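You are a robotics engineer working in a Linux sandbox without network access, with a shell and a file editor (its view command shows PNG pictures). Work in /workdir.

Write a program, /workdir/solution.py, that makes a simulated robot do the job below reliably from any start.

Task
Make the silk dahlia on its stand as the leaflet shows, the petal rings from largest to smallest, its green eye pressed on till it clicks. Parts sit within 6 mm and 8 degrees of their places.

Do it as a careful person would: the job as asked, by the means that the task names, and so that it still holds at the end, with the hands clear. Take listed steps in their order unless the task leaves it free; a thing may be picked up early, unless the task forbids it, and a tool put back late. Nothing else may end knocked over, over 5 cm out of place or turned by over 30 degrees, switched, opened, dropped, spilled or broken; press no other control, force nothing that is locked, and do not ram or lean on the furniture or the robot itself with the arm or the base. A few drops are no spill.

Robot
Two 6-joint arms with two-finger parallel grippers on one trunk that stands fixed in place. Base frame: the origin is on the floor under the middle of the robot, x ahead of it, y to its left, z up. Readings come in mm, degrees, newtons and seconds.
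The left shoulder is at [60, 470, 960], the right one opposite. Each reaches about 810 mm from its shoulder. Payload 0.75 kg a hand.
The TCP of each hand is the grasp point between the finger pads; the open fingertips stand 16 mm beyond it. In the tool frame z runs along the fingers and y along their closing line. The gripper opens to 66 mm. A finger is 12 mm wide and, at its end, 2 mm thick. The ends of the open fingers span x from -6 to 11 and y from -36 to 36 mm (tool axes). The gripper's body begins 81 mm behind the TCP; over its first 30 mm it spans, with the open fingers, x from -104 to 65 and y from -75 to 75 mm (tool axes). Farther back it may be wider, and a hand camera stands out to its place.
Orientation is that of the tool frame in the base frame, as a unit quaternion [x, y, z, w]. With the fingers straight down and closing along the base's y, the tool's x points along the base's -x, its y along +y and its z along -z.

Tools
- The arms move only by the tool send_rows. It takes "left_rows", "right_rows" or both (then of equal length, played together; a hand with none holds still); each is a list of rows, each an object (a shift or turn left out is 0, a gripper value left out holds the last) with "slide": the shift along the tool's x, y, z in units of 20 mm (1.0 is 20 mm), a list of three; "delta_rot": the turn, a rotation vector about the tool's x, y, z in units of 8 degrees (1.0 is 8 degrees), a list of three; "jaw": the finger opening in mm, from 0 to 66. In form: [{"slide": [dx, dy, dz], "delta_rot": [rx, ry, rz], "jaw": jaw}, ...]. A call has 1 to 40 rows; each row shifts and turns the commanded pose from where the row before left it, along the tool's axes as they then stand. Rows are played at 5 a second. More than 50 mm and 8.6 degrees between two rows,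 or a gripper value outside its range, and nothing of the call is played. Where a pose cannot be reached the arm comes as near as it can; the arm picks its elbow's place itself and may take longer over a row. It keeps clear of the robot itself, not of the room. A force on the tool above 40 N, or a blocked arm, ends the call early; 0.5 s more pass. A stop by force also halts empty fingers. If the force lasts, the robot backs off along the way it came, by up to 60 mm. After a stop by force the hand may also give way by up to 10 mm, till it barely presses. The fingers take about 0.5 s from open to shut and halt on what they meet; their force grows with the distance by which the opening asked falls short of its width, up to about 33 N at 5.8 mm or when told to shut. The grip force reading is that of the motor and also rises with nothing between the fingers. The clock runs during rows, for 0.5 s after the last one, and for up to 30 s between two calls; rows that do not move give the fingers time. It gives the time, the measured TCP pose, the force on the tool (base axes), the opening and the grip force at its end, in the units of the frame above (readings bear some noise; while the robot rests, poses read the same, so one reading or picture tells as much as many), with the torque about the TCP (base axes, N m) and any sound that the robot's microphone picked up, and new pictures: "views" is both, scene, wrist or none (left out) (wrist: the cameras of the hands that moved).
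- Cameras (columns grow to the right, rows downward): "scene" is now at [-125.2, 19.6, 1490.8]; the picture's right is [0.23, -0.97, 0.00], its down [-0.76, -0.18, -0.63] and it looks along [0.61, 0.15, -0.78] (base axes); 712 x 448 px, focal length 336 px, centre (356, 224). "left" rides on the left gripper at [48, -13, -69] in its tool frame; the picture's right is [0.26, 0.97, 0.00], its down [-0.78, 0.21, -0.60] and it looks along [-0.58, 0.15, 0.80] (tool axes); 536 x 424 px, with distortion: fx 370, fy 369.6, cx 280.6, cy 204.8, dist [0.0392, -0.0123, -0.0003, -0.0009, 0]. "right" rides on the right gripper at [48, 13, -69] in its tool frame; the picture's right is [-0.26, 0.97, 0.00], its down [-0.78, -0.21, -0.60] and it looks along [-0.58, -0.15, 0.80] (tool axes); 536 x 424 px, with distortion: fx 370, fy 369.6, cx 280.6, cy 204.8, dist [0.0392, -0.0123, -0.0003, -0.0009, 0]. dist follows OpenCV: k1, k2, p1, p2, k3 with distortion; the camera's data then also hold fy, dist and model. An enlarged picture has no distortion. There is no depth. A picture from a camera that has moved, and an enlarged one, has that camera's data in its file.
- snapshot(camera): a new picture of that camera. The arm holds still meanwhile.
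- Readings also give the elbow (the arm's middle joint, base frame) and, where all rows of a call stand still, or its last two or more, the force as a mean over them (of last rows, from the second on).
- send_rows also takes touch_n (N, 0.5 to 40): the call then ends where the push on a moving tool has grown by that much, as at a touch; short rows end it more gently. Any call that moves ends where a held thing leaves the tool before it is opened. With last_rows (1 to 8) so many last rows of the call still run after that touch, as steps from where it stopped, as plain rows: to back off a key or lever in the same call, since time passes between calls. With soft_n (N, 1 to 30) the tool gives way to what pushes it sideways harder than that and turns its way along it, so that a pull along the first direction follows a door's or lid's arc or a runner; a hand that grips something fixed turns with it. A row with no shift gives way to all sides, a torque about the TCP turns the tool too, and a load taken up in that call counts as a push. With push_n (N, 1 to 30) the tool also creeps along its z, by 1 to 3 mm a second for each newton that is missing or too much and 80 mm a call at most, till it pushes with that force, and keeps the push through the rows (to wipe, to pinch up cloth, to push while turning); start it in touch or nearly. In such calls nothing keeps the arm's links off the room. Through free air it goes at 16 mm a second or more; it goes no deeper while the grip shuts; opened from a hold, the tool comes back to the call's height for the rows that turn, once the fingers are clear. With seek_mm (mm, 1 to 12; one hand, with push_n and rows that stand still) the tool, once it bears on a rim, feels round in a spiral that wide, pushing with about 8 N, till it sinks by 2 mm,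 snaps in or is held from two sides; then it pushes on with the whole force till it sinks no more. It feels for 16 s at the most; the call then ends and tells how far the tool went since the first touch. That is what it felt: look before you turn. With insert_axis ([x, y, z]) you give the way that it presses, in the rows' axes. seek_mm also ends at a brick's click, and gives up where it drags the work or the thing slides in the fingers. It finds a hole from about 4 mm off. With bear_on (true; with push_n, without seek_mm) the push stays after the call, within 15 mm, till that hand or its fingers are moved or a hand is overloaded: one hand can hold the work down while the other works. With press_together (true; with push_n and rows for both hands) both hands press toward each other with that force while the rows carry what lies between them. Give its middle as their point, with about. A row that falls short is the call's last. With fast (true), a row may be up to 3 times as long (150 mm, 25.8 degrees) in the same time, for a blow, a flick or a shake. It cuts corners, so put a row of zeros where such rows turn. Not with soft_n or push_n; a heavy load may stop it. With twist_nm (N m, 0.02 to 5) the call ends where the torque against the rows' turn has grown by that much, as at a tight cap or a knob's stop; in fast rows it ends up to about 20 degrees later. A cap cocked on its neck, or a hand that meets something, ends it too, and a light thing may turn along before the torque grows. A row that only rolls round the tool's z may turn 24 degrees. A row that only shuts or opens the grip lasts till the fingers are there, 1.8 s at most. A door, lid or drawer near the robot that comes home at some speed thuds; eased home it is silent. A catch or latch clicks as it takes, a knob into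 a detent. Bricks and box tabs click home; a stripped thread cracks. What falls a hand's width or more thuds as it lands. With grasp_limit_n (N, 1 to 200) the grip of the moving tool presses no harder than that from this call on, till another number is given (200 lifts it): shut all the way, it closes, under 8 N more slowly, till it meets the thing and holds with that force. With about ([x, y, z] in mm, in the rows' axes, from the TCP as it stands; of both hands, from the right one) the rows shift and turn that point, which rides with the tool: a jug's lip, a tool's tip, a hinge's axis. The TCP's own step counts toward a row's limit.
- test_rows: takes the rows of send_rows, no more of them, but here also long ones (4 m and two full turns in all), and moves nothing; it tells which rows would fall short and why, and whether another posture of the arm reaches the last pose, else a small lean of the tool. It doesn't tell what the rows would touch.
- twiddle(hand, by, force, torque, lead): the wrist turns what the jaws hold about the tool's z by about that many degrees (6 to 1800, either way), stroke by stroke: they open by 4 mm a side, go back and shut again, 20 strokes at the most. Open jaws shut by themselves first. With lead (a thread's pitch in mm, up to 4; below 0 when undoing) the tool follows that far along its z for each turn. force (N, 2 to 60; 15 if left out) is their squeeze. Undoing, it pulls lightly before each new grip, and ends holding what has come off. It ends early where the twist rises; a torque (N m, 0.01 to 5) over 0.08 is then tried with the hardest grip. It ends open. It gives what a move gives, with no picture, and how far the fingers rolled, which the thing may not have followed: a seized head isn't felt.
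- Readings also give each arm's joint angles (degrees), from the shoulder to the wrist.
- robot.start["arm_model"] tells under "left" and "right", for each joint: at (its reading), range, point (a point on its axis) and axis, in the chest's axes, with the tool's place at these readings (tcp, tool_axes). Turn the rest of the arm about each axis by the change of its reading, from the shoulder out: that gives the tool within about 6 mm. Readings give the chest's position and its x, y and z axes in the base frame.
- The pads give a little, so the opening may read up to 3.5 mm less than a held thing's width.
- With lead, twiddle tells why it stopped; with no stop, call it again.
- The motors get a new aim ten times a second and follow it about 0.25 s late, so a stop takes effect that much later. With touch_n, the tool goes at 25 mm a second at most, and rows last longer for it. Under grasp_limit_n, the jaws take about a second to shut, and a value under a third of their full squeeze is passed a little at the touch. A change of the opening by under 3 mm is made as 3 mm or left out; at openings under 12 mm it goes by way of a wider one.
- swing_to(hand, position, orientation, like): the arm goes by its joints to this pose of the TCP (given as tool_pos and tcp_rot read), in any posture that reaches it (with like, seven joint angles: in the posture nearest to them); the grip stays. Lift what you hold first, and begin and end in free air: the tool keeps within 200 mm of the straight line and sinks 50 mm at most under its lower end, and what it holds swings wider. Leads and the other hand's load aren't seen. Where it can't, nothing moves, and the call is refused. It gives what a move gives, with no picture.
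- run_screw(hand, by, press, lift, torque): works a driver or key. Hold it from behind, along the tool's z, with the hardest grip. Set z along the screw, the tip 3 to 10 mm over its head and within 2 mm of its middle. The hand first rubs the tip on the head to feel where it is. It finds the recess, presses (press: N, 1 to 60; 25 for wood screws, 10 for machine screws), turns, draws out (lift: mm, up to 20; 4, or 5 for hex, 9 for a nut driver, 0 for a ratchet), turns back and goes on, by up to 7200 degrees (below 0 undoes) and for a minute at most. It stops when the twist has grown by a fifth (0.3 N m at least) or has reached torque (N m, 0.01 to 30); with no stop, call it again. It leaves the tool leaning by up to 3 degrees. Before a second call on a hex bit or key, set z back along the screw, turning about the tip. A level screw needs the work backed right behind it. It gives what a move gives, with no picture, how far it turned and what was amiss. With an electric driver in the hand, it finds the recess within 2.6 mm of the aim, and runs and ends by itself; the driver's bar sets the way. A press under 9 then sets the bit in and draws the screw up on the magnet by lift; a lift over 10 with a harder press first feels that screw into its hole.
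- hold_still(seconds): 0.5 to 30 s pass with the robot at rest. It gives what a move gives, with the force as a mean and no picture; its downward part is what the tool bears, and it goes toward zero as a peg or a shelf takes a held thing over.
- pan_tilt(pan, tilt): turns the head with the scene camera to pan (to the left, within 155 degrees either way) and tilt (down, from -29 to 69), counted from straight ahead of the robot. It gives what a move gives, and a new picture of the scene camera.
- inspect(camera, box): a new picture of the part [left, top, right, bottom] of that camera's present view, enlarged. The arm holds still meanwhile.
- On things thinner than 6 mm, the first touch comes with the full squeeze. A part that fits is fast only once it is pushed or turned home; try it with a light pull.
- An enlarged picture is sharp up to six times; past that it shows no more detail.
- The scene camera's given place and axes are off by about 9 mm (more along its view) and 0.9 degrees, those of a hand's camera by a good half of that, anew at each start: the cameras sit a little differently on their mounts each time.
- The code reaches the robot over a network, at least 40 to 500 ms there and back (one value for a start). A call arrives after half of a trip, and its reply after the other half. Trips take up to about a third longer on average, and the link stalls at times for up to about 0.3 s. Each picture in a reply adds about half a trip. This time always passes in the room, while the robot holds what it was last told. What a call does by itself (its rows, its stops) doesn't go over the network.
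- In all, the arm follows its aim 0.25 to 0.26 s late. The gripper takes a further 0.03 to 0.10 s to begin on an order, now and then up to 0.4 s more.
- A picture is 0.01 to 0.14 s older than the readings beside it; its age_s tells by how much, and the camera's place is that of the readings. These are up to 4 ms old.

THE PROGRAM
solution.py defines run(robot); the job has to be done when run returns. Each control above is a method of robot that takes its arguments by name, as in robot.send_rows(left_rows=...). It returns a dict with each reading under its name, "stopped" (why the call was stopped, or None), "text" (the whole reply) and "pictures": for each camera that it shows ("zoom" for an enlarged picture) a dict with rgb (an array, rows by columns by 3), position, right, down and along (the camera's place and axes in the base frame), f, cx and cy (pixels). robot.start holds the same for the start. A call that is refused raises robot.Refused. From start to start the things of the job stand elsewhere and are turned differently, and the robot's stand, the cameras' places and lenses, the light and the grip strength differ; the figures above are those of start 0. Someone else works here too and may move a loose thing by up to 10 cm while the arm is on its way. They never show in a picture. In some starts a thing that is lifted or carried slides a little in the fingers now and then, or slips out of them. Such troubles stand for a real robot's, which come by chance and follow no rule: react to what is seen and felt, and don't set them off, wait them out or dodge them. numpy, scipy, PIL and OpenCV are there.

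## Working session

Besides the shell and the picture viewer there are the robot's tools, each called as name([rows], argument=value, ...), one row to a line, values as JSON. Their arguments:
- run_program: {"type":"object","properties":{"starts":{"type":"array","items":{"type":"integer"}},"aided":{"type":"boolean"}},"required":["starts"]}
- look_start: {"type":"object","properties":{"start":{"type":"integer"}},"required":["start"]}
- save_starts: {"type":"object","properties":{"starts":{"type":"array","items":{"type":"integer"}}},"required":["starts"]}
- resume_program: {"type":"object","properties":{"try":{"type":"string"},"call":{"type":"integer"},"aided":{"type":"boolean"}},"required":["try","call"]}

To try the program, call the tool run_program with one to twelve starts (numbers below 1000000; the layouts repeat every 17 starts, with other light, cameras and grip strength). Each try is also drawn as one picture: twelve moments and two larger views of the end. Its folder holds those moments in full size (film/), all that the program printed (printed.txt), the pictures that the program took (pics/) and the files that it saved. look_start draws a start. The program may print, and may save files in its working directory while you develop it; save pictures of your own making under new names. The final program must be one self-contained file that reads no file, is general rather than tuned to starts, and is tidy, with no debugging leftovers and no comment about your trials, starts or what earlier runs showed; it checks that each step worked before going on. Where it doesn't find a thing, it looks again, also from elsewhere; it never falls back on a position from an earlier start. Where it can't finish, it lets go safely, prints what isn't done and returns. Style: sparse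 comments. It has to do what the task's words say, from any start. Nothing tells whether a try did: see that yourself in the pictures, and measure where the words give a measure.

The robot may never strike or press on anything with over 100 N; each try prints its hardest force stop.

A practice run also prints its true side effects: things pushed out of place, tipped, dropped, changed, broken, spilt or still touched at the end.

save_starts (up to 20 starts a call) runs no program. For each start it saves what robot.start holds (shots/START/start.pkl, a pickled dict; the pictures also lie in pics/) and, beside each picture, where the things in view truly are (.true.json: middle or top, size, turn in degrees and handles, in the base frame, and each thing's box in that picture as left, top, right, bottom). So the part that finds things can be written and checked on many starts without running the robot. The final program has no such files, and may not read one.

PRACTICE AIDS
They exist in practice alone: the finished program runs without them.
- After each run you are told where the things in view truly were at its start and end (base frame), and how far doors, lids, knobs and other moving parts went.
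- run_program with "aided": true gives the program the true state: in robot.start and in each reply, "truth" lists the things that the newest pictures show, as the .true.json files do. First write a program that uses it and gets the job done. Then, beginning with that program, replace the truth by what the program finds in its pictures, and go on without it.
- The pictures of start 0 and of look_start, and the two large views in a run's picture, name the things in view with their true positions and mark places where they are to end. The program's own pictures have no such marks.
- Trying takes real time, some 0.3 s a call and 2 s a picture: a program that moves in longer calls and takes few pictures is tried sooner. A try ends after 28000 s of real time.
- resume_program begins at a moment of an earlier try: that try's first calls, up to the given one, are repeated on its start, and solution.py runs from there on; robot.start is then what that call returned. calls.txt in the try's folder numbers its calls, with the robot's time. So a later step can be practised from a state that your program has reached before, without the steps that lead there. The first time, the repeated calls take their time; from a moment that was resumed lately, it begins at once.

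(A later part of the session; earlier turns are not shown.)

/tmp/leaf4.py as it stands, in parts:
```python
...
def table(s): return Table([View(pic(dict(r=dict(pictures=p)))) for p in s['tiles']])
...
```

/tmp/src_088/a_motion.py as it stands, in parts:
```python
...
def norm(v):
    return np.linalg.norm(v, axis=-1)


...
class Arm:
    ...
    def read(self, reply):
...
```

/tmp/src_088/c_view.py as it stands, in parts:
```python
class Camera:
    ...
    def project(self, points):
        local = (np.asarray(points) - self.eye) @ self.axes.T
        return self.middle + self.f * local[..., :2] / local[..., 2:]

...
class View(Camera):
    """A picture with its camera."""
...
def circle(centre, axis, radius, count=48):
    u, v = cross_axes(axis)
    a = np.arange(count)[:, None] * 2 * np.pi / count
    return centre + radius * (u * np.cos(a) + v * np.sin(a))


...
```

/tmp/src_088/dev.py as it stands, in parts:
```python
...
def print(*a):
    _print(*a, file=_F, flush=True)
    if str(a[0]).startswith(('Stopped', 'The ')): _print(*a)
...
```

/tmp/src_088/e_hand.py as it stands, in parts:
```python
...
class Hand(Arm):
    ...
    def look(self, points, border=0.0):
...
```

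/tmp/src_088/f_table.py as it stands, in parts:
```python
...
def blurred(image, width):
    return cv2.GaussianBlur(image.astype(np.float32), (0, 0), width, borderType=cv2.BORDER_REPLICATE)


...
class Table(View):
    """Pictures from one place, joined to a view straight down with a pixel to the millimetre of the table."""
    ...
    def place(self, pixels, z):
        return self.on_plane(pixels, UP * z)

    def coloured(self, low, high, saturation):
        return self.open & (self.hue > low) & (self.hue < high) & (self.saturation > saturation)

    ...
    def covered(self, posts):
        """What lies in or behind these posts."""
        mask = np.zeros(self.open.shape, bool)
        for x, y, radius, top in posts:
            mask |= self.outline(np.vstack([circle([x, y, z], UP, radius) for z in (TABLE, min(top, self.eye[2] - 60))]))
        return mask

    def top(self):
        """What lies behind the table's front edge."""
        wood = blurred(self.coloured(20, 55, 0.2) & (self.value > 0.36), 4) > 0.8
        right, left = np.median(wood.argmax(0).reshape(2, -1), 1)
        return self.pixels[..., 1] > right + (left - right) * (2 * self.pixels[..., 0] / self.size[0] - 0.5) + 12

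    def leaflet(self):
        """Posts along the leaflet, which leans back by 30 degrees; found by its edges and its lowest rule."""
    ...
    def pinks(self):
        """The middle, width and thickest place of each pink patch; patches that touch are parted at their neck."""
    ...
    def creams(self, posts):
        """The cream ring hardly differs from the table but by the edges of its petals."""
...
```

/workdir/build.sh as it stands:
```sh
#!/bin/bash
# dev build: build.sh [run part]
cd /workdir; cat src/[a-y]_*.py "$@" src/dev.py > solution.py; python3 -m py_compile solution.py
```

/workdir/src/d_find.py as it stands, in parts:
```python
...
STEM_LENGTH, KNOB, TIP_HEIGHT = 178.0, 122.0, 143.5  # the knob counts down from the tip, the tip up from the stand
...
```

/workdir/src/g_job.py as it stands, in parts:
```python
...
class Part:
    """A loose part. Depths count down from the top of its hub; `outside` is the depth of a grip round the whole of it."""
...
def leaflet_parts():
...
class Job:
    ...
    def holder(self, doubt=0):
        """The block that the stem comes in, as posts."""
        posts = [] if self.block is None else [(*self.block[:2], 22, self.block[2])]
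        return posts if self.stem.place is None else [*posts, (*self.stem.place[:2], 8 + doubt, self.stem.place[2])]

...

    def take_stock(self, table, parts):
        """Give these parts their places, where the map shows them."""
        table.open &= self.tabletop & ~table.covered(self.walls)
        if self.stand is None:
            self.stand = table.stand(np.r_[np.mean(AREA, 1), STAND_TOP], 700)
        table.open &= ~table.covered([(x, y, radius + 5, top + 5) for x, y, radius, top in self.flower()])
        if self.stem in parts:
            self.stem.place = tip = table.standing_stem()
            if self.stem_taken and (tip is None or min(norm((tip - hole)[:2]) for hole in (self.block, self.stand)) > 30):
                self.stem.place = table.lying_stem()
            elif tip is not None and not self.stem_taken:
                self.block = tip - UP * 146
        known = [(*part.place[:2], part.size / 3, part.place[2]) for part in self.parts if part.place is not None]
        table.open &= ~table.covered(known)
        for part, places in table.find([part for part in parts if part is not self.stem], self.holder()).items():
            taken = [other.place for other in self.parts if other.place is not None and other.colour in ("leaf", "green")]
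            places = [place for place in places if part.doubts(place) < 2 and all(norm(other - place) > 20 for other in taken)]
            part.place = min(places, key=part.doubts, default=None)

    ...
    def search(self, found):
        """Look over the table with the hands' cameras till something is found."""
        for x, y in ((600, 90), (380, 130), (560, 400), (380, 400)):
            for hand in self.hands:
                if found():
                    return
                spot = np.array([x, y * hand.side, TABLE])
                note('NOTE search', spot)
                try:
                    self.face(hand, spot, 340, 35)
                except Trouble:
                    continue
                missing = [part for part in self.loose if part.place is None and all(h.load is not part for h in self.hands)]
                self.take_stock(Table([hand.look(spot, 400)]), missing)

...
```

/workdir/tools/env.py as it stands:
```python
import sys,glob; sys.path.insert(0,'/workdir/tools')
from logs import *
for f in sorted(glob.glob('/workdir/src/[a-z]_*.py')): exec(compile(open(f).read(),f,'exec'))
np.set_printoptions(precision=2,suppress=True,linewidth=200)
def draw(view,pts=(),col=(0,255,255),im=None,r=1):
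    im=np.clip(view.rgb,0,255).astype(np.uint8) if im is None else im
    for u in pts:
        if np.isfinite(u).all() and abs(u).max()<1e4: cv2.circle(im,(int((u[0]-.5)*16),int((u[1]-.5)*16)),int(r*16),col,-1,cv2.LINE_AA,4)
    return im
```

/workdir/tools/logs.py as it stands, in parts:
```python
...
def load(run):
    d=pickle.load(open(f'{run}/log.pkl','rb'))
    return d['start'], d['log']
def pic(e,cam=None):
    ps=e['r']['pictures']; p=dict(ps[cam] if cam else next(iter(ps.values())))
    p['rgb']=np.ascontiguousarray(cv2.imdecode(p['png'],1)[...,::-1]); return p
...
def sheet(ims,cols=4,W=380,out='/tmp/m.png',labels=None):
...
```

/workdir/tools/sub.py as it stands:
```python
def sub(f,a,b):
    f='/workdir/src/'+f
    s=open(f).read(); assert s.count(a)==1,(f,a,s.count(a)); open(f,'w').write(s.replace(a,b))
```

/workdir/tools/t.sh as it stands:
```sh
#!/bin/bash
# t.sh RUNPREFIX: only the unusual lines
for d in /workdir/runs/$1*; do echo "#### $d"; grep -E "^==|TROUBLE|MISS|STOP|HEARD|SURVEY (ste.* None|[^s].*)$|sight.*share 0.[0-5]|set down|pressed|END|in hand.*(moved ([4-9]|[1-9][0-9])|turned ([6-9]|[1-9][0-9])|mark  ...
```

```bash
cd /workdir; bash tools/t.sh 093 120 | grep -v pressed | head -60; sed -n '/put_on \[.82/,$p' runs/093_start279/notes.txt | cut -c1-150 | head -50
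```

```text
#### /workdir/runs/093_start266
== calibrate ['left']
  [47] TROUBLE the 82 mm ring did not serve to calibrate the left arm
== put_on ['62 mm ring']
  [630] TROUBLE the 62 mm ring is not in the fingers
  [635] set down 62 mm ring [ 525.5  -449.5   745.21] tilt 5
== put_on ['eye']
END calls 872 cpu 117
#### /workdir/runs/093_start273
== put_on ['eye']
  [738] in hand [-2.51  0.59 25.34] moved 1.3 turned 13.2 lean -152.1 side 2.5 seen -152.1 2.1 mark 0.59 14.0
  [738] TROUBLE the eye has to be taken anew
  [743] set down eye [ 500.5  -524.5   750.26] tilt 116
  [786] in hand [ 2.81  0.4  13.41] moved 4.1 turned 2.1 lean 51.0 side 0.0 seen 54.0 -1.3 mark 0.71 14.4
END calls 831 cpu 122
#### /workdir/runs/093_start274
== put_on ['eye']
END calls 774 cpu 91
#### /workdir/runs/093_start275
== set_stem []
  [189] MISS
== put_on ['first leaf collar']
  [275] MISS [ 3.74  3.31 -0.2 ] [0.7 1.4 6.8]
== put_on ['124 mm ring']
  [443] in hand [ 1.68  0.44 11.45] moved 2.4 turned 13.5 lean 25.0 side 0.0 seen 23.1 0.1 mark 0.83 13.2
== put_on ['48 mm ring']
  [699] in hand [-2.09  2.1  21.05] moved 2.8 turned 11.1 lean 66.5 side -6.5 seen 66.7 -6.7 mark 0.84 44.8
== put_on ['eye']
END calls 828 cpu 96
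#### /workdir/runs/093_start276
== put_on ['eye']
END calls 762 cpu 89
#### /workdir/runs/093_start277
== put_on ['eye']
END calls 751 cpu 93
#### /workdir/runs/093_start278
== put_on ['96 mm ring']
  [481] TROUBLE the 96 mm ring is not where it was seen
== put_on ['eye']
END calls 807 cpu 98
#### /workdir/runs/093_start279
== survey []
  [11] SURVEY 82 mm ring None None
== align []
  [96]    sight stand's hole [420.14  57.3  766.94] share 0.53
  [120] SURVEY 82 mm ring None None
  [128] SURVEY 82 mm ring None None
== put_on ['first leaf collar']
  [226] in hand [ 5.26 -0.4   4.38] moved 1.5 turned 7.0 lean 15.5 side 0.0 seen 15.0 -0.6 mark 0.81 12.0
  [228] TROUBLE a place is out of the right hand's reach
  [233] set down first leaf collar [ 525.5  -474.5   750.42] tilt 12
  [254] SURVEY 82 mm ring None None
== put_on ['82 mm ring']
  [580] SURVEY 82 mm ring None None
  [580] NOTE search [600.  90. 740.]
  [582] NOTE search [600. -90. 740.]
  [585] NOTE search [380. 130. 740.]
  [588] NOTE search [ 380. -130.  740.]
  [591] NOTE search [560. 400. 740.]
  [594] NOTE search [ 560. -400.  740.]
== put_on ['82 mm ring']
  [580] SURVEY 82 mm ring None None
  [580] NOTE search [600.  90. 740.]
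  [582] NOTE search [600. -90. 740.]
  [585] NOTE search [380. 130. 740.]
  [588] NOTE search [ 380. -130.  740.]
  [591] NOTE search [560. 400. 740.]
  [594] NOTE search [ 560. -400.  740.]
  [597] NOTE search [380. 400. 740.]
  [600] NOTE search [ 380. -400.  740.]
  [603] TROUBLE the 82 mm ring is not to be seen
  [618] SURVEY 82 mm ring None None
  [626] SURVEY 82 mm ring None None
  [626] NOTE search [600.  90. 740.]
  [628] NOTE search [600. -90. 740.]
  [631] NOTE search [380. 130. 740.]
  [634] NOTE search [ 380. -130.  740.]
  [637] NOTE search [560. 400. 740.]
  [640] NOTE search [ 560. -400.  740.]
  [643] NOTE search [380. 400. 740.]
  [646] NOTE search [ 380. -400.  740.]
  [649] TROUBLE the 82 mm ring is not to be seen
  [664] SURVEY 82 mm ring None None
  [672] SURVEY 82 mm ring None None
  [672] NOTE search [600.  90. 740.]
  [674] NOTE search [600. -90. 740.]
  [677] NOTE search [380. 130. 740.]
  [680] NOTE search [ 380. -130.  740.]
  [683] NOTE search [560. 400. 740.]
  [686] NOTE search [ 560. -400.  740.]
  [689] NOTE search [380. 400. 740.]
  [692] NOTE search [ 380. -400.  740.]
  [695] TROUBLE the 82 mm ring is not to be seen
  [710] SURVEY 82 mm ring None None
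  [718] SURVEY 82 mm ring None None
  [718] NOTE search [600.  90. 740.]
  [720] NOTE search [600. -90. 740.]
  [723] NOTE search [380. 130. 740.]
  [726] NOTE search [ 380. -130.  740.]
  [729] NOTE search [560. 400. 740.]
  [732] NOTE search [ 560. -400.  740.]
  [735] NOTE search [380. 400. 740.]
  [738] NOTE search [ 380. -400.  740.]
  [741] TROUBLE the 82 mm ring is not to be seen
  [756] SURVEY 82 mm ring None None
  [764] SURVEY 82 mm ring None None
  [764] NOTE search [600.  90. 740.]
  [766] NOTE search [600. -90. 740.]
  [769] NOTE search [380. 130. 740.]
  [772] NOTE search [ 380. -130.  740.]
```

```bash
cd /workdir && cat > /tmp/a.py <<'EOF'
exec(open('/workdir/tools/env.py').read())
s,L=load('runs/093_start279')
vs=[View(pic(e)) for e in L[:11] if e['tag']=='survey' and e['call']=='inspect']
T=Table(vs)
print(T.pinks())
ims=[np.clip(T.rgb,0,255).astype(np.uint8)[:600,::-1], np.dstack([T.coloured(-60,10,.2)*255,T.top()*120,T.top()*0]).astype(np.uint8)[:600,::-1]]
sheet([m[::-1].copy() for m in ims],2,700); 
a=cv2.imread('/tmp/m.png')
sheet([pic(e)['rgb'] for e in L if e['n'] in (6,598) and e['r']['pictures']]+[pic(L[10])['rgb']],3,466)
cv2.imwrite('/tmp/m.png',np.vstack([a[:,:1398],cv2.imread('/tmp/m.png')]))
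p=T.project(np.array([360,418,755.])).astype(int); sl=np.s_[p[1]-30:p[1]+30:10,p[0]-30:p[0]+30:10]
print(T.hue[sl].round(),T.saturation[sl],T.value[sl],T.rgb[sl][2].round(),sep='\n')
print([e['n'] for e in L[590:603] if e['r']['pictures']])
EOF
python3 /tmp/a.py
```

```text
[(array([1137.9 ,  455.32]), np.float64(116.20032491158884), array([1138.,  456.])), (array([937.75, 273.5 ]), np.float64(105.80384371514212), array([936., 272.])), (array([1141.91,  284.83]), np.float64(92.85578588757596), array([1139.,  284.])), (array([1086.25,  151.52]), np.float64(78.00034045395203), array([1084.,  154.])), (array([515.46, 613.25]), np.float64(65.43938148375663), array([515., 614.])), (array([553.67, 181.03]), np.float64(58.77251203684165), array([553., 180.])), (array([643.76, 628.56]), np.float64(42.70770869484872), array([644., 626.])), (array([770.29, 763.52]), np.float64(38.12854313487086), array([768., 752.])), (array([673.41, 769.13]), np.float64(34.85302871047982), array([672., 763.])), (array([577.68, 782.86]), np.float64(37.559243530668844), array([577., 783.])), (array([869.8 , 767.54]), np.float64(33.513440397689614), array([869., 767.])), (array([865.08, 739.13]), np.float64(36.35297623217036), array([865., 739.])), (array([600.93, 702.3 ]), np.float64(41.453815745815014), array([602., 700.])), (array([553.99, 708.19]), np.float64(35.82302142900998), array([551., 707.]))]
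[[ 22. -13. -15.  -5. -16. -16.]
 [ 28. -20. -17. -16. -14. -14.]
 [  3. -16. -16. -14. -12. -12.]
 [ 28.  -9. -15. -12. -12. -11.]
 [ 30.  16.   4. -12. -11. -11.]
 [ 29.  28.  29. -10.   3. -10.]]
[[0.37 0.56 0.57 0.11 0.5  0.44]
 [0.29 0.32 0.51 0.28 0.59 0.51]
 [0.4  0.37 0.43 0.55 0.56 0.53]
 [0.3  0.37 0.39 0.52 0.53 0.52]
 [0.31 0.32 0.35 0.52 0.52 0.51]
 [0.33 0.32 0.33 0.45 0.36 0.46]]
[[0.46 0.55 0.76 0.81 0.79 0.84]
 [0.5  0.84 0.84 0.82 0.8  0.83]
 [0.38 0.8  0.84 0.83 0.8  0.81]
 [0.6  0.76 0.84 0.82 0.82 0.79]
 [0.65 0.65 0.61 0.64 0.79 0.77]
 [0.67 0.64 0.61 0.69 0.72 0.66]]
[[ 98.  61.  59.]
 [205. 130. 150.]
 [213. 123. 147.]
 [212.  95. 122.]
 [203.  89. 112.]
 [206.  97. 119.]]
[591, 594, 597, 600, 603]
```

View /tmp/m.png

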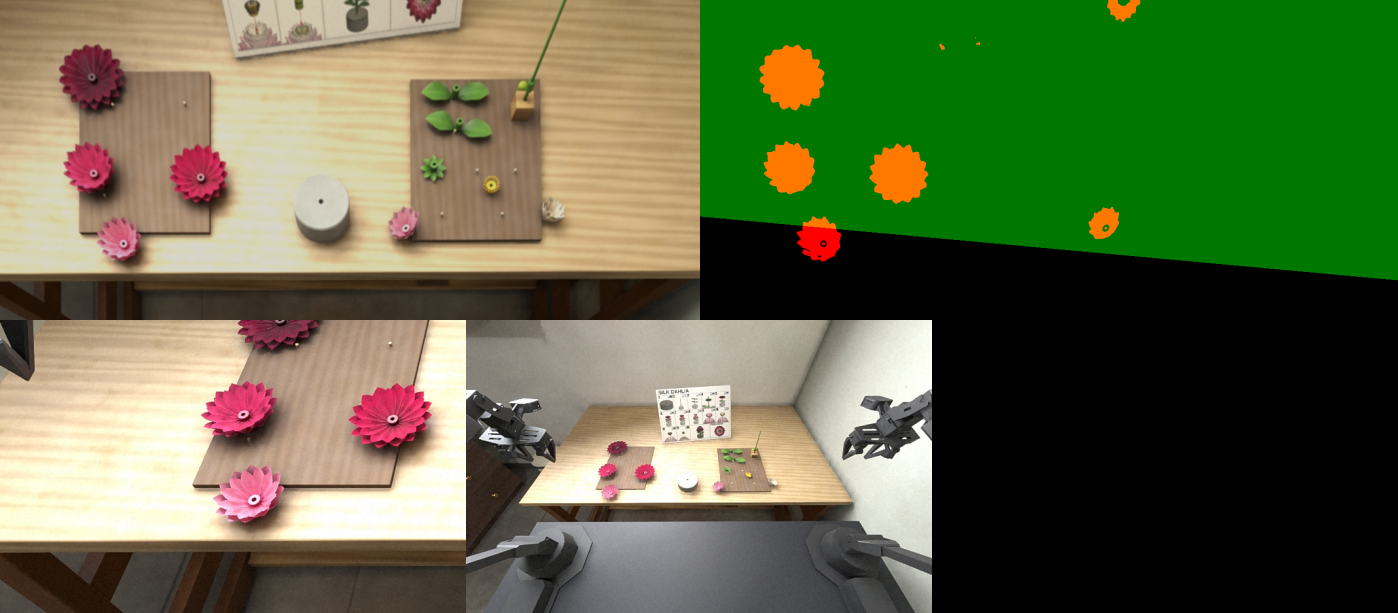

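```bash
cd /workdir && ls tools; cat > tools/gather.py <<'EOF'
# first surveys of all logged runs, one for each start
exec(open('/workdir/tools/env.py').read())
out={}
for d in sorted(glob.glob('runs/0[4-9]*'),reverse=True):
    k=int(d.split('start')[1])
    if k in out: continue
    try: s,L=load(d)
    except Exception: continue
    es=[]
    for e in L:
        if e['tag']=='survey': es.append(e)
        elif es: break
    if not es or es[0]['n']>8: continue
    truth={}
    for e in es:
        for t in e['r'].get('truth',[]): truth[t['name'],tuple(np.round(np.array(t['centre'])/20))]=t
    if len(truth)<10: continue
    out[k]=([dict(r=dict(pictures=e['r']['pictures'])) for e in es if e['call']=='inspect'],list(truth.values()))
pickle.dump(out,open('/tmp/first.pkl','wb')); print(len(out))
B=[]
for k,(es,t) in out.items():
    ims=[pic(e)['rgb'] for e in es]
    B.append((max((m[...,0]>250).mean() for m in ims),max((m.min(2)>235).mean() for m in ims),np.median(np.vstack(ims)[...,1]),k))
B=np.array(B)
for c in (0,1,2): print(B[np.argsort(-B[:,c])][[0,1,2,3,4,len(B)//2,-3,-2,-1]][:,[c,3]].T)
EOF
time python3 tools/gather.py
```

```text
bores.py
cal.py
chk_bores.py
chk_survey.py
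collars.py
deep.py
drop.py
drops.py
elb.py
ends.py
env.py
fake.py
flip.py
forces.py
glare.py
grips.py
jumps.py
kin.py
leafdata.py
logs.py
mont.py
ontop.py
p.sh
perch.py
pics.py
pinch.py
plot.py
recov.py
refit.py
show.py
spans.py
stale.py
stub.py
sub.py
surv.py
surveys.py
t.sh
test2.py
test3.py
test4.py
tips.py
tr.py
under.py
yaws.py
198
[[  0.54   0.5    0.48   0.48   0.47   0.     0.     0.     0.  ]
 [110.   120.   200.   271.   163.   130.    94.   114.   122.  ]]
[[  0.13   0.12   0.12   0.1    0.1    0.     0.     0.     0.  ]
 [270.    44.   163.   210.   279.    37.    34.    30.    20.  ]]
[[171. 166. 161. 160. 160. 123.  87.  86.  81.]
 [279. 270. 205. 120.  49. 102. 183. 170. 104.]]
real	0m38.108s
user	0m34.981s
sys	0m2.612s
```

```bash
cd /workdir && cat > /tmp/a.py <<'EOF'
exec(open('/workdir/tools/env.py').read())
D=pickle.load(open('/tmp/first.pkl','rb'))
def edge(w): return np.median((blurred(w,4)>.8).argmax(0).reshape(2,-1),1)+200
part=int(sys.argv[1]); R=[]
for k,(es,t) in list(D.items())[part::2]:
    T=Table([View(pic(e)) for e in es])
    old=edge(T.coloured(20,55,.2)&(T.value>.36)); new=edge(T.coloured(20,55,.2)&(T.value>.36)|T.open&(T.value>.66))
    R.append((k,k%17,*old,*new))
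pickle.dump(R,open(f'/tmp/edge{part}.pkl','wb'))
EOF
time (python3 /tmp/a.py 0 & python3 /tmp/a.py 1; wait); python3 - <<'EOF'
import pickle,numpy as np
np.set_printoptions(suppress=True,linewidth=200)
R=np.array(pickle.load(open('/tmp/edge0.pkl','rb'))+pickle.load(open('/tmp/edge1.pkl','rb')))
for l in range(17):
    r=R[R[:,1]==l]; m=np.median(r[:,4:],0)
    print(l,len(r),m,'old dev',np.abs(r[:,2:4]-m).max(0),'new dev',np.abs(r[:,4:]-m).max(0))
print(R[np.abs(R[:,2:4]-R[:,4:]).max(1)>4])
EOF
```

```text
0 13 [352. 351.] old dev [22. 24.] new dev [ 22. 146.]
1 15 [257. 260.] old dev [31. 25.] new dev [31. 45.]
2 13 [264. 255.] old dev [16. 23.] new dev [16. 51.]
3 15 [263. 253.] old dev [23. 17.] new dev [23. 49.]
4 13 [255. 248.] old dev [24. 22.] new dev [24. 44.]
5 13 [264. 250.] old dev [21. 30.] new dev [21. 46.]
6 12 [256.5 248. ] old dev [21.5 23. ] new dev [21.5 44. ]
7 13 [308. 302.] old dev [31. 50.] new dev [31. 98.]
8 10 [259.5 258. ] old dev [33.5 25. ] new dev [33.5 25. ]
9 11 [261. 252.] old dev [19. 21.] new dev [19. 21.]
10 12 [260.5 251. ] old dev [19.5 27. ] new dev [19.5 47. ]
11 9 [255. 249.] old dev [23. 17.] new dev [23. 49.]
12 10 [256.5 254.5] old dev [27.5 29.5] new dev [27.5 29.5]
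13 11 [225. 223.] old dev [24. 41.] new dev [24. 26.]
14 10 [258. 250.] old dev [27. 86.] new dev [27. 50.]
15 9 [264. 255.] old dev [14. 12.] new dev [14. 51.]
16 9 [256. 253.] old dev [19. 23.] new dev [19. 23.]
[[279.   7. 292. 352. 291. 289.]
 [268.  13. 224. 244. 224. 213.]
 [262.   7. 314. 309. 314. 204.]
 [210.   6. 267. 261. 267. 204.]
 [201.  14. 255. 253. 255. 200.]
 [171.   1. 254. 257. 253. 215.]
 [134.  15. 264. 251. 264. 204.]
 [130.  11. 255. 242. 255. 200.]
 [123.   4. 279. 270. 279. 204.]
 [240.   2. 279. 274. 279. 204.]
 [221.   0. 335. 339. 335. 205.]
 [218.  14. 283. 336. 283. 283.]
 [207.   3. 263. 257. 263. 204.]
 [200.  13. 225. 264. 225. 227.]
 [166.  13. 225. 233. 224. 204.]
 [163.  10. 250. 242. 250. 205.]
 [143.   7. 308. 287. 308. 230.]
 [111.   9. 242. 262. 242. 243.]
 [112.  10. 270. 247. 270. 204.]
 [107.   5. 260. 280. 260. 261.]
 [ 70.   2. 275. 255. 275. 204.]
 [ 48.  14. 277. 258. 277. 200.]
 [ 22.   5. 268. 255. 268. 204.]]
real	1m57.647s
user	3m44.793s
sys	0m6.025s
```

```bash
cd /workdir && cat > /tmp/e.py <<'EOF'
exec(open('/workdir/tools/sub.py').read())
sub('f_table.py','''        """What lies behind the table's front edge."""
''','''        """How far each pixel lies behind the table's front edge; glare on one half can only make it seem farther back."""
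''')
sub('f_table.py','''        right, left = np.median(wood.argmax(0).reshape(2, -1), 1)
        return self.pixels[..., 1] > right + (left - right) * (2 * self.pixels[..., 0] / self.size[0] - 0.5) + 12
''','''        halves = np.median(wood.argmax(0).reshape(2, -1), 1)
        right, left = np.minimum(halves, halves.min() + 12)
        return self.pixels[..., 1] - right - (left - right) * (2 * self.pixels[..., 0] / self.size[0] - 0.5)
''')
sub('g_job.py','''    def take_stock(self, table, parts):
        """Give these parts their places, where the map shows them."""
        table.open &= self.tabletop & ~table.covered(self.walls)
''','''    def take_stock(self, table, parts, beyond=0):
        """Give these parts their places, where the map shows them on the table or that far beyond its edge."""
        table.open &= (self.tabletop > 12 - beyond) & ~table.covered(self.walls)
''')
sub('g_job.py','''self.take_stock(Table([hand.look(spot, 400)]), missing)''','''self.take_stock(Table([hand.look(spot, 400)]), missing, 25 * self.tries)''')
EOF
python3 /tmp/e.py; grep -n "tabletop" src/*.py; cat > tools/expose.py <<'EOF'
# expose.py PART: the survey on the brightest and darkest starts, made yet brighter or darker
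exec(open('/workdir/tools/env.py').read())
def note(*a): pass
D=pickle.load(open('/tmp/first.pkl','rb'))
lev={k:np.mean([np.percentile(pic(e)['rgb'][::8,::8,1],80) for e in es]) for k,(es,t) in D.items()}
o=sorted(lev,key=lev.get)
cases=[(279,1)]+[(k,1.15) for k in o[-26:]]+[(k,.75) for k in o[:11]]
for k,g in cases[int(sys.argv[1])::2]:
    es,truth=D[k]; vs=[]
    for e in es:
        p=pic(e); p['rgb']=np.clip(p['rgb']*float(g),0,255); vs.append(View(p))
    T=Table(vs); j=Job.__new__(Job); j.stem,j.parts=Part("stem","green",13,STEM_LENGTH),leaflet_parts(); j.loose=[j.stem,*j.parts]
    j.stand=j.block=j.tip=j.offered=None; j.stem_taken=j.aligned=False
    j.tabletop,j.walls=T.top(),T.leaflet(); j.take_stock(T,j.loose)
    def true(p):
        key='ring' if 'ring' in p.name else p.name.split()[-1]
        return [np.array(t['centre']) for t in truth if key in t['name'] and (key!='ring' or t['size'][0]==p.size)]
    st=[np.array(t['centre']) for t in truth if 'stand' in t['name']][0]
    bad=[]; off=np.zeros(2) if j.stand is None else (j.stand-st)[:2]
    if j.stand is None or norm(off)>45: bad.append('stand')
    for p in j.loose:
        if not true(p): continue
        if p.place is None: bad.append(p.name+' none')
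        elif min(norm((p.place-t)[:2]-off) for t in true(p))>35: bad.append(p.name+' wrong')
    lf=[np.array(t['centre']) for t in truth if 'leaflet' in t['name']]
    if lf and (not j.walls or norm(np.mean(j.walls,0)[:2]-lf[0][:2]-off)>50): bad.append('leaflet')
    print(k,g,'%.0f'%lev[k],bad,end=' | ',flush=True)
EOF
time (python3 tools/expose.py 0 > /tmp/x0 2>&1 & python3 tools/expose.py 1 > /tmp/x1 2>&1; wait); cat /tmp/x0 /tmp/x1
```

```text
src/g_job.py:49:        self.head = self.table = self.tabletop = self.stand = self.block = self.tip = self.leaves = self.offered = None
src/g_job.py:91:        table.open &= (self.tabletop > 12 - beyond) & ~table.covered(self.walls)
src/g_job.py:116:            self.tabletop, self.walls = table.top(), table.leaflet()
279 1 228 [] | 71 1.15 189 [] | 3 1.15 189 [] | 22 1.15 190 [] | 111 1.15 192 ['48 mm ring wrong'] | 113 1.15 193 [] | 261 1.15 194 [] | 218 1.15 194 ['eye none'] | 205 1.15 196 ['48 mm ring wrong'] | 143 1.15 198 [] | 69 1.15 202 [] | 107 1.15 208 ['48 mm ring wrong'] | 44 1.15 211 [] | 279 1.15 228 [] | 94 0.75 119 ['48 mm ring wrong'] | 239 0.75 123 [] | 30 0.75 123 [] | 136 0.75 124 [] | 219 0.75 126 [] | 88 1.15 189 [] | 200 1.15 189 ['second leaf collar wrong'] | 164 1.15 190 [] | 49 1.15 191 [] | 210 1.15 193 [] | 156 1.15 194 [] | 139 1.15 194 [] | 146 1.15 195 [] | 186 1.15 197 [] | 110 1.15 199 [] | 126 1.15 202 [] | 120 1.15 209 ['48 mm ring wrong'] | 270 1.15 211 [] | 89 0.75 119 [] | 114 0.75 122 [] | 104 0.75 123 [] | 90 0.75 124 [] | 155 0.75 125 [] | 242 0.75 128 [] | 
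real	1m42.783s
user	3m20.970s
sys	0m2.322s
```

```bash
cd /workdir && cat > /tmp/a.py <<'EOF'
exec(open('/workdir/tools/env.py').read())
def note(*a): pass
D=pickle.load(open('/tmp/first.pkl','rb')); ims=[];lab=[]
for k,g in [(111,1.15),(205,1.15),(107,1.15),(120,1.15),(94,.75),(218,1.15),(200,1.15)]:
    es,truth=D[k]; vs=[]
    for e in es:
        p=pic(e); p['rgb']=np.clip(p['rgb']*float(g),0,255); vs.append(View(p))
    T=Table(vs); j=Job.__new__(Job); j.stem,j.parts=Part("stem","green",13,STEM_LENGTH),leaflet_parts(); j.loose=[j.stem,*j.parts]
    j.stand=j.block=j.tip=j.offered=None; j.stem_taken=j.aligned=False
    j.tabletop,j.walls=T.top(),T.leaflet(); j.take_stock(T,j.loose)
    c=T.creams(j.holder()); t=[np.array(t['centre']) for t in truth if 'ring' in t['name'] and t['size'][0]==48][0]
    print(k,[round(norm(T.place(p,760)[:2]-t[:2])) for p in c])
    im=np.clip(T.rgb,0,255).astype(np.uint8); im[~T.open]//=2
    for p in c: cv2.circle(im,tuple(p.astype(int)),30,(255,0,255),2)
    for p in j.loose:
        if p.place is not None: cv2.circle(im,tuple(T.project(p.place).astype(int)),5,(0,0,255),-1)
    ims.append(im[:560,100:800][::-1,::-1].copy()); lab.append(k)
sheet(ims,4,350,labels=lab)
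EOF
python3 /tmp/a.py
```

```text
111 [778, 622]
205 [232, 571, 25]
107 [47, 15]
120 [259, 19]
94 [806]
218 [55, 312, 716]
200 [27]
```

View /tmp/m.png

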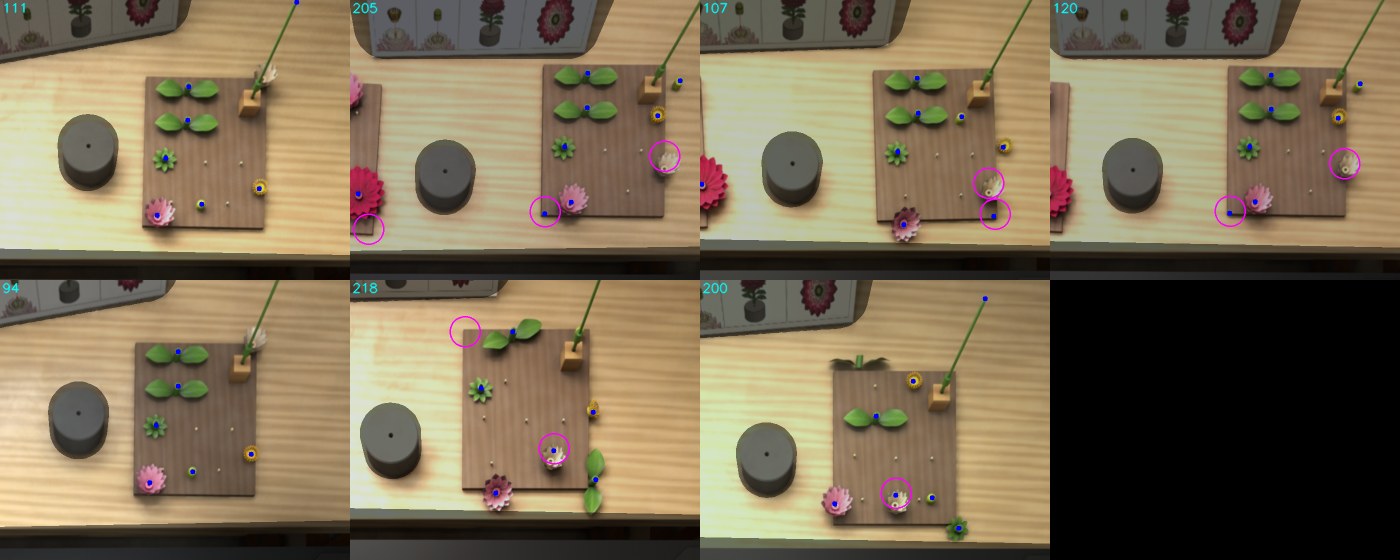

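```bash
cd /workdir && ./build.sh && cp -r src /tmp/src_094
```

```text
(no output)
```

run_program(starts=[279,280,281,282,283,284,285,286], aided=true)

```text
start 279: the program ran to its end; ended at 1225 s after 831 calls; force stops 0; side effects: none; picture: runs/094_start279/film.png
truly, at the start (base frame, mm): flower stand middle [414.0, 54.0, 760.0], turned -13.0 degrees; dahlia stem middle [602.0, -308.0, 837.0], turned -90.0 degrees; dahlia leaf collar middle [569.0, -196.0, 757.0], turned 77.0 degrees; dahlia leaf collar middle [630.0, -190.0, 757.0], turned -90.0 degrees; dahlia calyx middle [495.0, -150.0, 754.0], turned -90.0 degrees; petal ring middle [661.0, 471.0, 754.0], turned -36.0 degrees; petal ring middle [476.0, 274.0, 758.0], turned 125.0 degrees; petal ring middle [484.0, 468.0, 760.0], turned -73.0 degrees; petal ring middle [360.0, 418.0, 754.0], turned -19.0 degrees; petal ring middle [385.0, -97.0, 755.0], turned 111.0 degrees; petal ring middle [411.0, -363.0, 753.0], turned 60.0 degrees; stamen crown middle [459.0, -254.0, 755.0], turned -123.0 degrees; flower eye middle [641.0, -313.0, 755.0], turned 131.0 degrees; dahlia trimmings board middle [515.0, -230.0, 757.0], turned -90.0 degrees
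truly, at the end (base frame, mm): flower stand middle [414.0, 54.0, 760.0], turned -13.0 degrees; dahlia leaf collar middle [414.0, 56.0, 829.0], turned 116.0 degrees; dahlia leaf collar middle [414.0, 55.0, 811.0], turned -65.0 degrees; petal ring middle [414.0, 56.0, 856.0], turned -125.0 degrees; petal ring middle [414.0, 56.0, 869.0], turned 125.0 degrees; petal ring middle [413.0, 56.0, 881.0], turned -33.0 degrees; petal ring middle [413.0, 57.0, 891.0], turned 25.0 degrees; petal ring middle [413.0, 57.0, 900.0], turned 27.0 degrees; petal ring middle [413.0, 57.0, 907.0], turned -156.0 degrees; stamen crown middle [413.0, 57.0, 911.0], turned 6.0 degrees; flower eye middle [413.0, 57.0, 921.0], turned -78.0 degrees; dahlia parts board middle [531.0, 381.0, 747.0], turned -90.0 degrees

start 280: the program ran to its end; ended at 1424 s after 788 calls; force stops 0; side effects: none; picture: runs/094_start280/film.png
truly, at the start (base frame, mm): flower stand middle [469.0, -54.0, 760.0], turned -163.0 degrees; dahlia stem middle [552.0, -358.0, 837.0], turned -90.0 degrees; dahlia leaf collar middle [513.0, -240.0, 757.0], turned -90.0 degrees; dahlia leaf collar middle [613.0, -176.0, 757.0], turned 93.0 degrees; dahlia calyx middle [441.0, -162.0, 754.0], turned 95.0 degrees; petal ring middle [590.0, 420.0, 754.0], turned -49.0 degrees; petal ring middle [424.0, 172.0, 756.0], turned 95.0 degrees; petal ring middle [330.0, 310.0, 760.0], turned 22.0 degrees; petal ring middle [594.0, 184.0, 761.0], turned 129.0 degrees; petal ring middle [355.0, -181.0, 762.0], turned 101.0 degrees; petal ring middle [459.0, -412.0, 754.0], turned 140.0 degrees; stamen crown middle [621.0, -350.0, 752.0], turned 120.0 degrees; flower eye middle [369.0, -290.0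, 755.0], turned 102.0 degrees; dahlia trimmings board middle [465.0, -280.0, 757.0], turned -90.0 degrees; dahlia parts board middle [474.0, 300.0, 747.0], turned -89.0 degrees
truly, at the end (base frame, mm): flower stand middle [469.0, -54.0, 760.0], turned -163.0 degrees; dahlia leaf collar middle [469.0, -52.0, 811.0], turned -84.0 degrees; petal ring middle [468.0, -51.0, 856.0], turned 165.0 degrees; petal ring middle [468.0, -51.0, 869.0], turned 129.0 degrees; petal ring middle [468.0, -51.0, 881.0], turned -163.0 degrees; petal ring middle [468.0, -50.0, 891.0], turned 133.0 degrees; petal ring middle [468.0, -50.0, 900.0], turned 65.0 degrees; petal ring middle [468.0, -50.0, 907.0], turned 11.0 degrees; stamen crown middle [468.0, -50.0, 911.0], turned 109.0 degrees; flower eye middle [468.0, -50.0, 921.0], turned -138.0 degrees; dahlia parts board middle [474.0, 300.0, 747.0], turned -89.0 degrees; dahlia trimmings board middle [465.0, -280.0, 757.0], turned -90.0 degrees

start 281: the program ran to its end; ended at 1445 s after 872 calls; force stops 0; side effects: none; picture: runs/094_start281/film.png
truly, at the start (base frame, mm): flower stand middle [457.0, -10.0, 760.0], turned 129.0 degrees; dahlia stem middle [558.0, -321.0, 837.0], turned -91.0 degrees; dahlia leaf collar middle [521.0, -202.0, 757.0], turned -91.0 degrees; dahlia leaf collar middle [588.0, -203.0, 757.0], turned -91.0 degrees; dahlia calyx middle [453.0, -161.0, 754.0], turned -91.0 degrees; petal ring middle [547.0, 394.0, 754.0], turned -87.0 degrees; petal ring middle [397.0, 243.0, 758.0], turned -65.0 degrees; petal ring middle [367.0, 434.0, 760.0], turned -52.0 degrees; petal ring middle [580.0, 260.0, 761.0], turned 171.0 degrees; petal ring middle [336.0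, -147.0, 762.0], turned 101.0 degrees; petal ring middle [608.0, -351.0, 760.0], turned -51.0 degrees; stamen crown middle [394.0, -346.0, 755.0], turned -153.0 degrees; flower eye middle [361.0, -231.0, 755.0], turned 22.0 degrees; dahlia trimmings board middle [472.0, -241.0, 757.0], turned -91.0 degrees; dahlia parts board middle [468.0, 334.0, 747.0], turned -87.0 degrees
truly, at the end (base frame, mm): flower stand middle [457.0, -10.0, 760.0], turned 129.0 degrees; dahlia leaf collar middle [456.0, -9.0, 811.0], turned -109.0 degrees; dahlia leaf collar middle [457.0, -9.0, 829.0], turned -107.0 degrees; dahlia calyx middle [457.0, -8.0, 844.0], turned 109.0 degrees; petal ring middle [457.0, -8.0, 856.0], turned -29.0 degrees; petal ring middle [457.0, -7.0, 869.0], turned 73.0 degrees; petal ring middle [457.0, -7.0, 881.0], turned 100.0 degrees; petal ring middle [457.0, -7.0, 891.0], turned 166.0 degrees; petal ring middle [456.0, -7.0, 900.0], turned 150.0 degrees; petal ring middle [456.0, -6.0, 907.0], turned -33.0 degrees; stamen crown middle [457.0, -6.0, 911.0], turned -20.0 degrees; flower eye middle [456.0, -6.0, 921.0], turned -158.0 degrees; dahlia parts board middle [467.0, 335.0, 747.0], turned -87.0 degrees

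start 282: the program ran to its end; ended at 1382 s after 829 calls; force stops 0; side effects: none; picture: runs/094_start282/film.png
truly, at the start (base frame, mm): flower stand middle [467.0, 85.0, 760.0], turned 151.0 degrees; dahlia stem middle [555.0, -283.0, 837.0], turned -96.0 degrees; dahlia leaf collar middle [529.0, -161.0, 757.0], turned -96.0 degrees; dahlia leaf collar middle [595.0, -168.0, 757.0], turned -96.0 degrees; dahlia calyx middle [323.0, -116.0, 750.0], turned 93.0 degrees; petal ring middle [558.0, 495.0, 754.0], turned -89.0 degrees; petal ring middle [348.0, 314.0, 758.0], turned 106.0 degrees; petal ring middle [340.0, 507.0, 760.0], turned -24.0 degrees; petal ring middle [481.0, 334.0, 761.0], turned 122.0 degrees; petal ring middle [333.0, -201.0, 762.0], turned 72.0 degrees; petal ring middle [393.0, -319.0, 754.0], turned -158.0 degrees; stamen crown middle [459.0, -306.0, 755.0], turned 175.0 degrees; flower eye middle [589.0, -255.0, 755.0], turned 40.0 degrees; dahlia trimmings board middle [477.0, -196.0, 757.0], turned -96.0 degrees; dahlia parts board middle [434.0, 401.0, 747.0], turned -87.0 degrees
truly, at the end (base frame, mm): flower stand middle [467.0, 85.0, 760.0], turned 151.0 degrees; dahlia leaf collar middle [466.0, 85.0, 811.0], turned -24.0 degrees; dahlia leaf collar middle [465.0, 86.0, 829.0], turned -24.0 degrees; petal ring middle [465.0, 86.0, 856.0], turned -121.0 degrees; petal ring middle [465.0, 86.0, 869.0], turned -169.0 degrees; petal ring middle [465.0, 86.0, 881.0], turned 26.0 degrees; petal ring middle [464.0, 87.0, 891.0], turned 1.0 degrees; petal ring middle [464.0, 87.0, 900.0], turned -108.0 degrees; petal ring middle [464.0, 88.0, 907.0], turned 9.0 degrees; stamen crown middle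 [464.0, 88.0, 911.0], turned -33.0 degrees; flower eye middle [464.0, 87.0, 921.0], turned -68.0 degrees; dahlia parts board middle [434.0, 401.0, 747.0], turned -87.0 degrees

start 283: the program ran to its end; ended at 1576 s after 870 calls; force stops 0; side effects: none; picture: runs/094_start283/film.png
truly, at the start (base frame, mm): flower stand middle [474.0, 111.0, 760.0], turned 25.0 degrees; dahlia stem middle [555.0, -268.0, 837.0], turned -87.0 degrees; dahlia leaf collar middle [510.0, -153.0, 757.0], turned -87.0 degrees; dahlia leaf collar middle [592.0, -116.0, 757.0], turned -81.0 degrees; dahlia calyx middle [449.0, -154.0, 754.0], turned -98.0 degrees; petal ring middle [602.0, 438.0, 754.0], turned 14.0 degrees; petal ring middle [392.0, 307.0, 758.0], turned 163.0 degrees; petal ring middle [443.0, 448.0, 760.0], turned 51.0 degrees; petal ring middle [538.0, 287.0, 761.0], turned 74.0 degrees; petal ring middle [316.0, -93.0, 762.0], turned 150.0 degrees; petal ring middle [364.0, -217.0, 760.0], turned 142.0 degrees; stamen crown middle [507.0, -266.0, 755.0], turned -44.0 degrees; flower eye middle [592.0, -307.0, 755.0], turned -112.0 degrees; dahlia trimmings board middle [464.0, -195.0, 757.0], turned -87.0 degrees
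truly, at the end (base frame, mm): flower stand middle [474.0, 111.0, 760.0], turned 25.0 degrees; dahlia leaf collar middle [472.0, 111.0, 829.0], turned -26.0 degrees; dahlia leaf collar middle [473.0, 111.0, 811.0], turned -26.0 degrees; dahlia calyx middle [472.0, 112.0, 844.0], turned 15.0 degrees; petal ring middle [471.0, 111.0, 856.0], turned -10.0 degrees; petal ring middle [471.0, 112.0, 869.0], turned 55.0 degrees; petal ring middle [471.0, 112.0, 881.0], turned -73.0 degrees; petal ring middle [471.0, 112.0, 891.0], turned -114.0 degrees; petal ring middle [470.0, 112.0, 900.0], turned 52.0 degrees; petal ring middle [470.0, 111.0, 907.0], turned -41.0 degrees; stamen crown middle [470.0, 112.0, 911.0], turned 65.0 degrees; flower eye middle [470.0, 111.0, 921.0], turned -109.0 degrees; dahlia parts board middle [464.0, 335.0, 747.0], turned -96.0 degrees

start 284: the program ran to its end; ended at 1355 s after 809 calls; force stops 0; side effects: none; picture: runs/094_start284/film.png
truly, at the start (base frame, mm): flower stand middle [487.0, 68.0, 760.0], turned -36.0 degrees; dahlia stem middle [552.0, -358.0, 837.0], turned -90.0 degrees; dahlia leaf collar middle [488.0, -148.0, 751.0], turned 107.0 degrees; dahlia leaf collar middle [578.0, -180.0, 757.0], turned 85.0 degrees; dahlia calyx middle [711.0, -326.0, 746.0], turned 99.0 degrees; petal ring middle [584.0, 381.0, 754.0], turned -26.0 degrees; petal ring middle [334.0, 172.0, 758.0], turned -12.0 degrees; petal ring middle [384.0, 416.0, 759.0], turned -46.0 degrees; petal ring middle [550.0, 214.0, 761.0], turned -90.0 degrees; petal ring middle [393.0, -197.0, 762.0], turned 75.0 degrees; petal ring middle [387.0, -375.0, 760.0], turned -161.0 degrees; stamen crown middle [558.0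, -399.0, 755.0], turned 32.0 degrees; flower eye middle [502.0, -339.0, 755.0], turned -42.0 degrees; dahlia trimmings board middle [465.0, -280.0, 757.0], turned -90.0 degrees; dahlia parts board middle [465.0, 290.0, 747.0], turned -90.0 degrees
truly, at the end (base frame, mm): flower stand middle [487.0, 68.0, 760.0], turned -36.0 degrees; dahlia leaf collar middle [485.0, 68.0, 811.0], turned 95.0 degrees; dahlia leaf collar middle [486.0, 69.0, 829.0], turned 94.0 degrees; petal ring middle [484.0, 68.0, 856.0], turned -43.0 degrees; petal ring middle [485.0, 68.0, 869.0], turned 164.0 degrees; petal ring middle [484.0, 68.0, 881.0], turned 91.0 degrees; petal ring middle [484.0, 68.0, 891.0], turned -96.0 degrees; petal ring middle [484.0, 68.0, 900.0], turned -154.0 degrees; petal ring middle [483.0, 68.0, 907.0], turned 53.0 degrees; stamen crown middle [483.0, 68.0, 911.0], turned -2.0 degrees; flower eye middle [483.0, 68.0, 921.0], turned 77.0 degrees; dahlia parts board middle [463.0, 291.0, 747.0], turned -90.0 degrees; dahlia trimmings board middle [465.0, -280.0, 757.0], turned -90.0 degrees

start 285: the program ran to its end; ended at 1346 s after 799 calls; force stops 0; side effects: none; picture: runs/094_start285/film.png
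truly, at the start (base frame, mm): flower stand middle [378.0, 20.0, 760.0], turned -20.0 degrees; dahlia stem middle [502.0, -308.0, 837.0], turned -90.0 degrees; dahlia leaf collar middle [463.0, -190.0, 757.0], turned -90.0 degrees; dahlia leaf collar middle [579.0, -160.0, 751.0], turned 91.0 degrees; dahlia calyx middle [255.0, -353.0, 749.0], turned -8.0 degrees; petal ring middle [530.0, 422.0, 754.0], turned 68.0 degrees; petal ring middle [381.0, 241.0, 758.0], turned -79.0 degrees; petal ring middle [364.0, 373.0, 760.0], turned 115.0 degrees; petal ring middle [516.0, 252.0, 761.0], turned -79.0 degrees; petal ring middle [295.0, -112.0, 762.0], turned 135.0 degrees; petal ring middle [296.0, -227.0, 760.0], turned 45.0 degrees; stamen crown middle [536.0, -264.0, 755.0], turned 96.0 degrees; flower eye middle [310.0, -297.0, 755.0], turned 57.0 degrees; dahlia trimmings board middle [415.0, -230.0, 757.0], turned -90.0 degrees; dahlia parts board middle [419.0, 311.0, 747.0], turned -79.0 degrees
truly, at the end (base frame, mm): flower stand middle [378.0, 19.0, 760.0], turned -20.0 degrees; dahlia leaf collar middle [378.0, 19.0, 811.0], turned -62.0 degrees; dahlia leaf collar middle [378.0, 18.0, 829.0], turned 118.0 degrees; petal ring middle [378.0, 17.0, 856.0], turned 43.0 degrees; petal ring middle [377.0, 17.0, 869.0], turned -1.0 degrees; petal ring middle [378.0, 17.0, 881.0], turned 170.0 degrees; petal ring middle [377.0, 17.0, 891.0], turned -122.0 degrees; petal ring middle [377.0, 17.0, 900.0], turned 114.0 degrees; petal ring middle [377.0, 17.0, 907.0], turned -53.0 degrees; stamen crown middle [377.0, 17.0, 911.0], turned 162.0 degrees; flower eye middle [378.0, 16.0, 921.0], turned -172.0 degrees; dahlia parts board middle [419.0, 311.0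, 747.0], turned -79.0 degrees

start 286: the program ran to its end; ended at 1196 s after 778 calls; force stops 0; side effects: none; picture: runs/094_start286/film.png
truly, at the start (base frame, mm): flower stand middle [392.0, 73.0, 760.0], turned 16.0 degrees; dahlia stem middle [552.0, -258.0, 837.0], turned -90.0 degrees; dahlia leaf collar middle [327.0, -309.0, 749.0], turned -4.0 degrees; dahlia leaf collar middle [593.0, -151.0, 757.0], turned 114.0 degrees; dahlia calyx middle [497.0, -93.0, 754.0], turned -120.0 degrees; petal ring middle [599.0, 510.0, 754.0], turned -91.0 degrees; petal ring middle [384.0, 259.0, 754.0], turned -108.0 degrees; petal ring middle [335.0, 464.0, 760.0], turned -133.0 degrees; petal ring middle [581.0, 309.0, 761.0], turned 169.0 degrees; petal ring middle [303.0, -124.0, 756.0], turned 54.0 degrees; petal ring middle [360.0, -225.0, 760.0], turned -90.0 degrees; stamen crown middle [459.0, -305.0, 752.0], turned -174.0 degrees; flower eye middle [600.0, -277.0, 755.0], turned 94.0 degrees; dahlia trimmings board middle [465.0, -180.0, 757.0], turned -90.0 degrees; dahlia parts board middle [474.0, 396.0, 747.0], turned -86.0 degrees
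truly, at the end (base frame, mm): flower stand middle [392.0, 73.0, 760.0], turned 16.0 degrees; dahlia leaf collar middle [391.0, 75.0, 829.0], turned 163.0 degrees; dahlia leaf collar middle [391.0, 74.0, 811.0], turned 167.0 degrees; petal ring middle [391.0, 75.0, 856.0], turned -122.0 degrees; petal ring middle [391.0, 75.0, 869.0], turned 42.0 degrees; petal ring middle [391.0, 76.0, 881.0], turned 106.0 degrees; petal ring middle [391.0, 76.0, 891.0], turned 164.0 degrees; petal ring middle [391.0, 76.0, 900.0], turned -121.0 degrees; petal ring middle [391.0, 76.0, 907.0], turned 96.0 degrees; stamen crown middle [391.0, 76.0, 911.0], turned -29.0 degrees; flower eye middle [390.0, 76.0, 921.0], turned 74.0 degrees; dahlia parts board middle [474.0, 396.0, 747.0], turned -86.0 degrees
```

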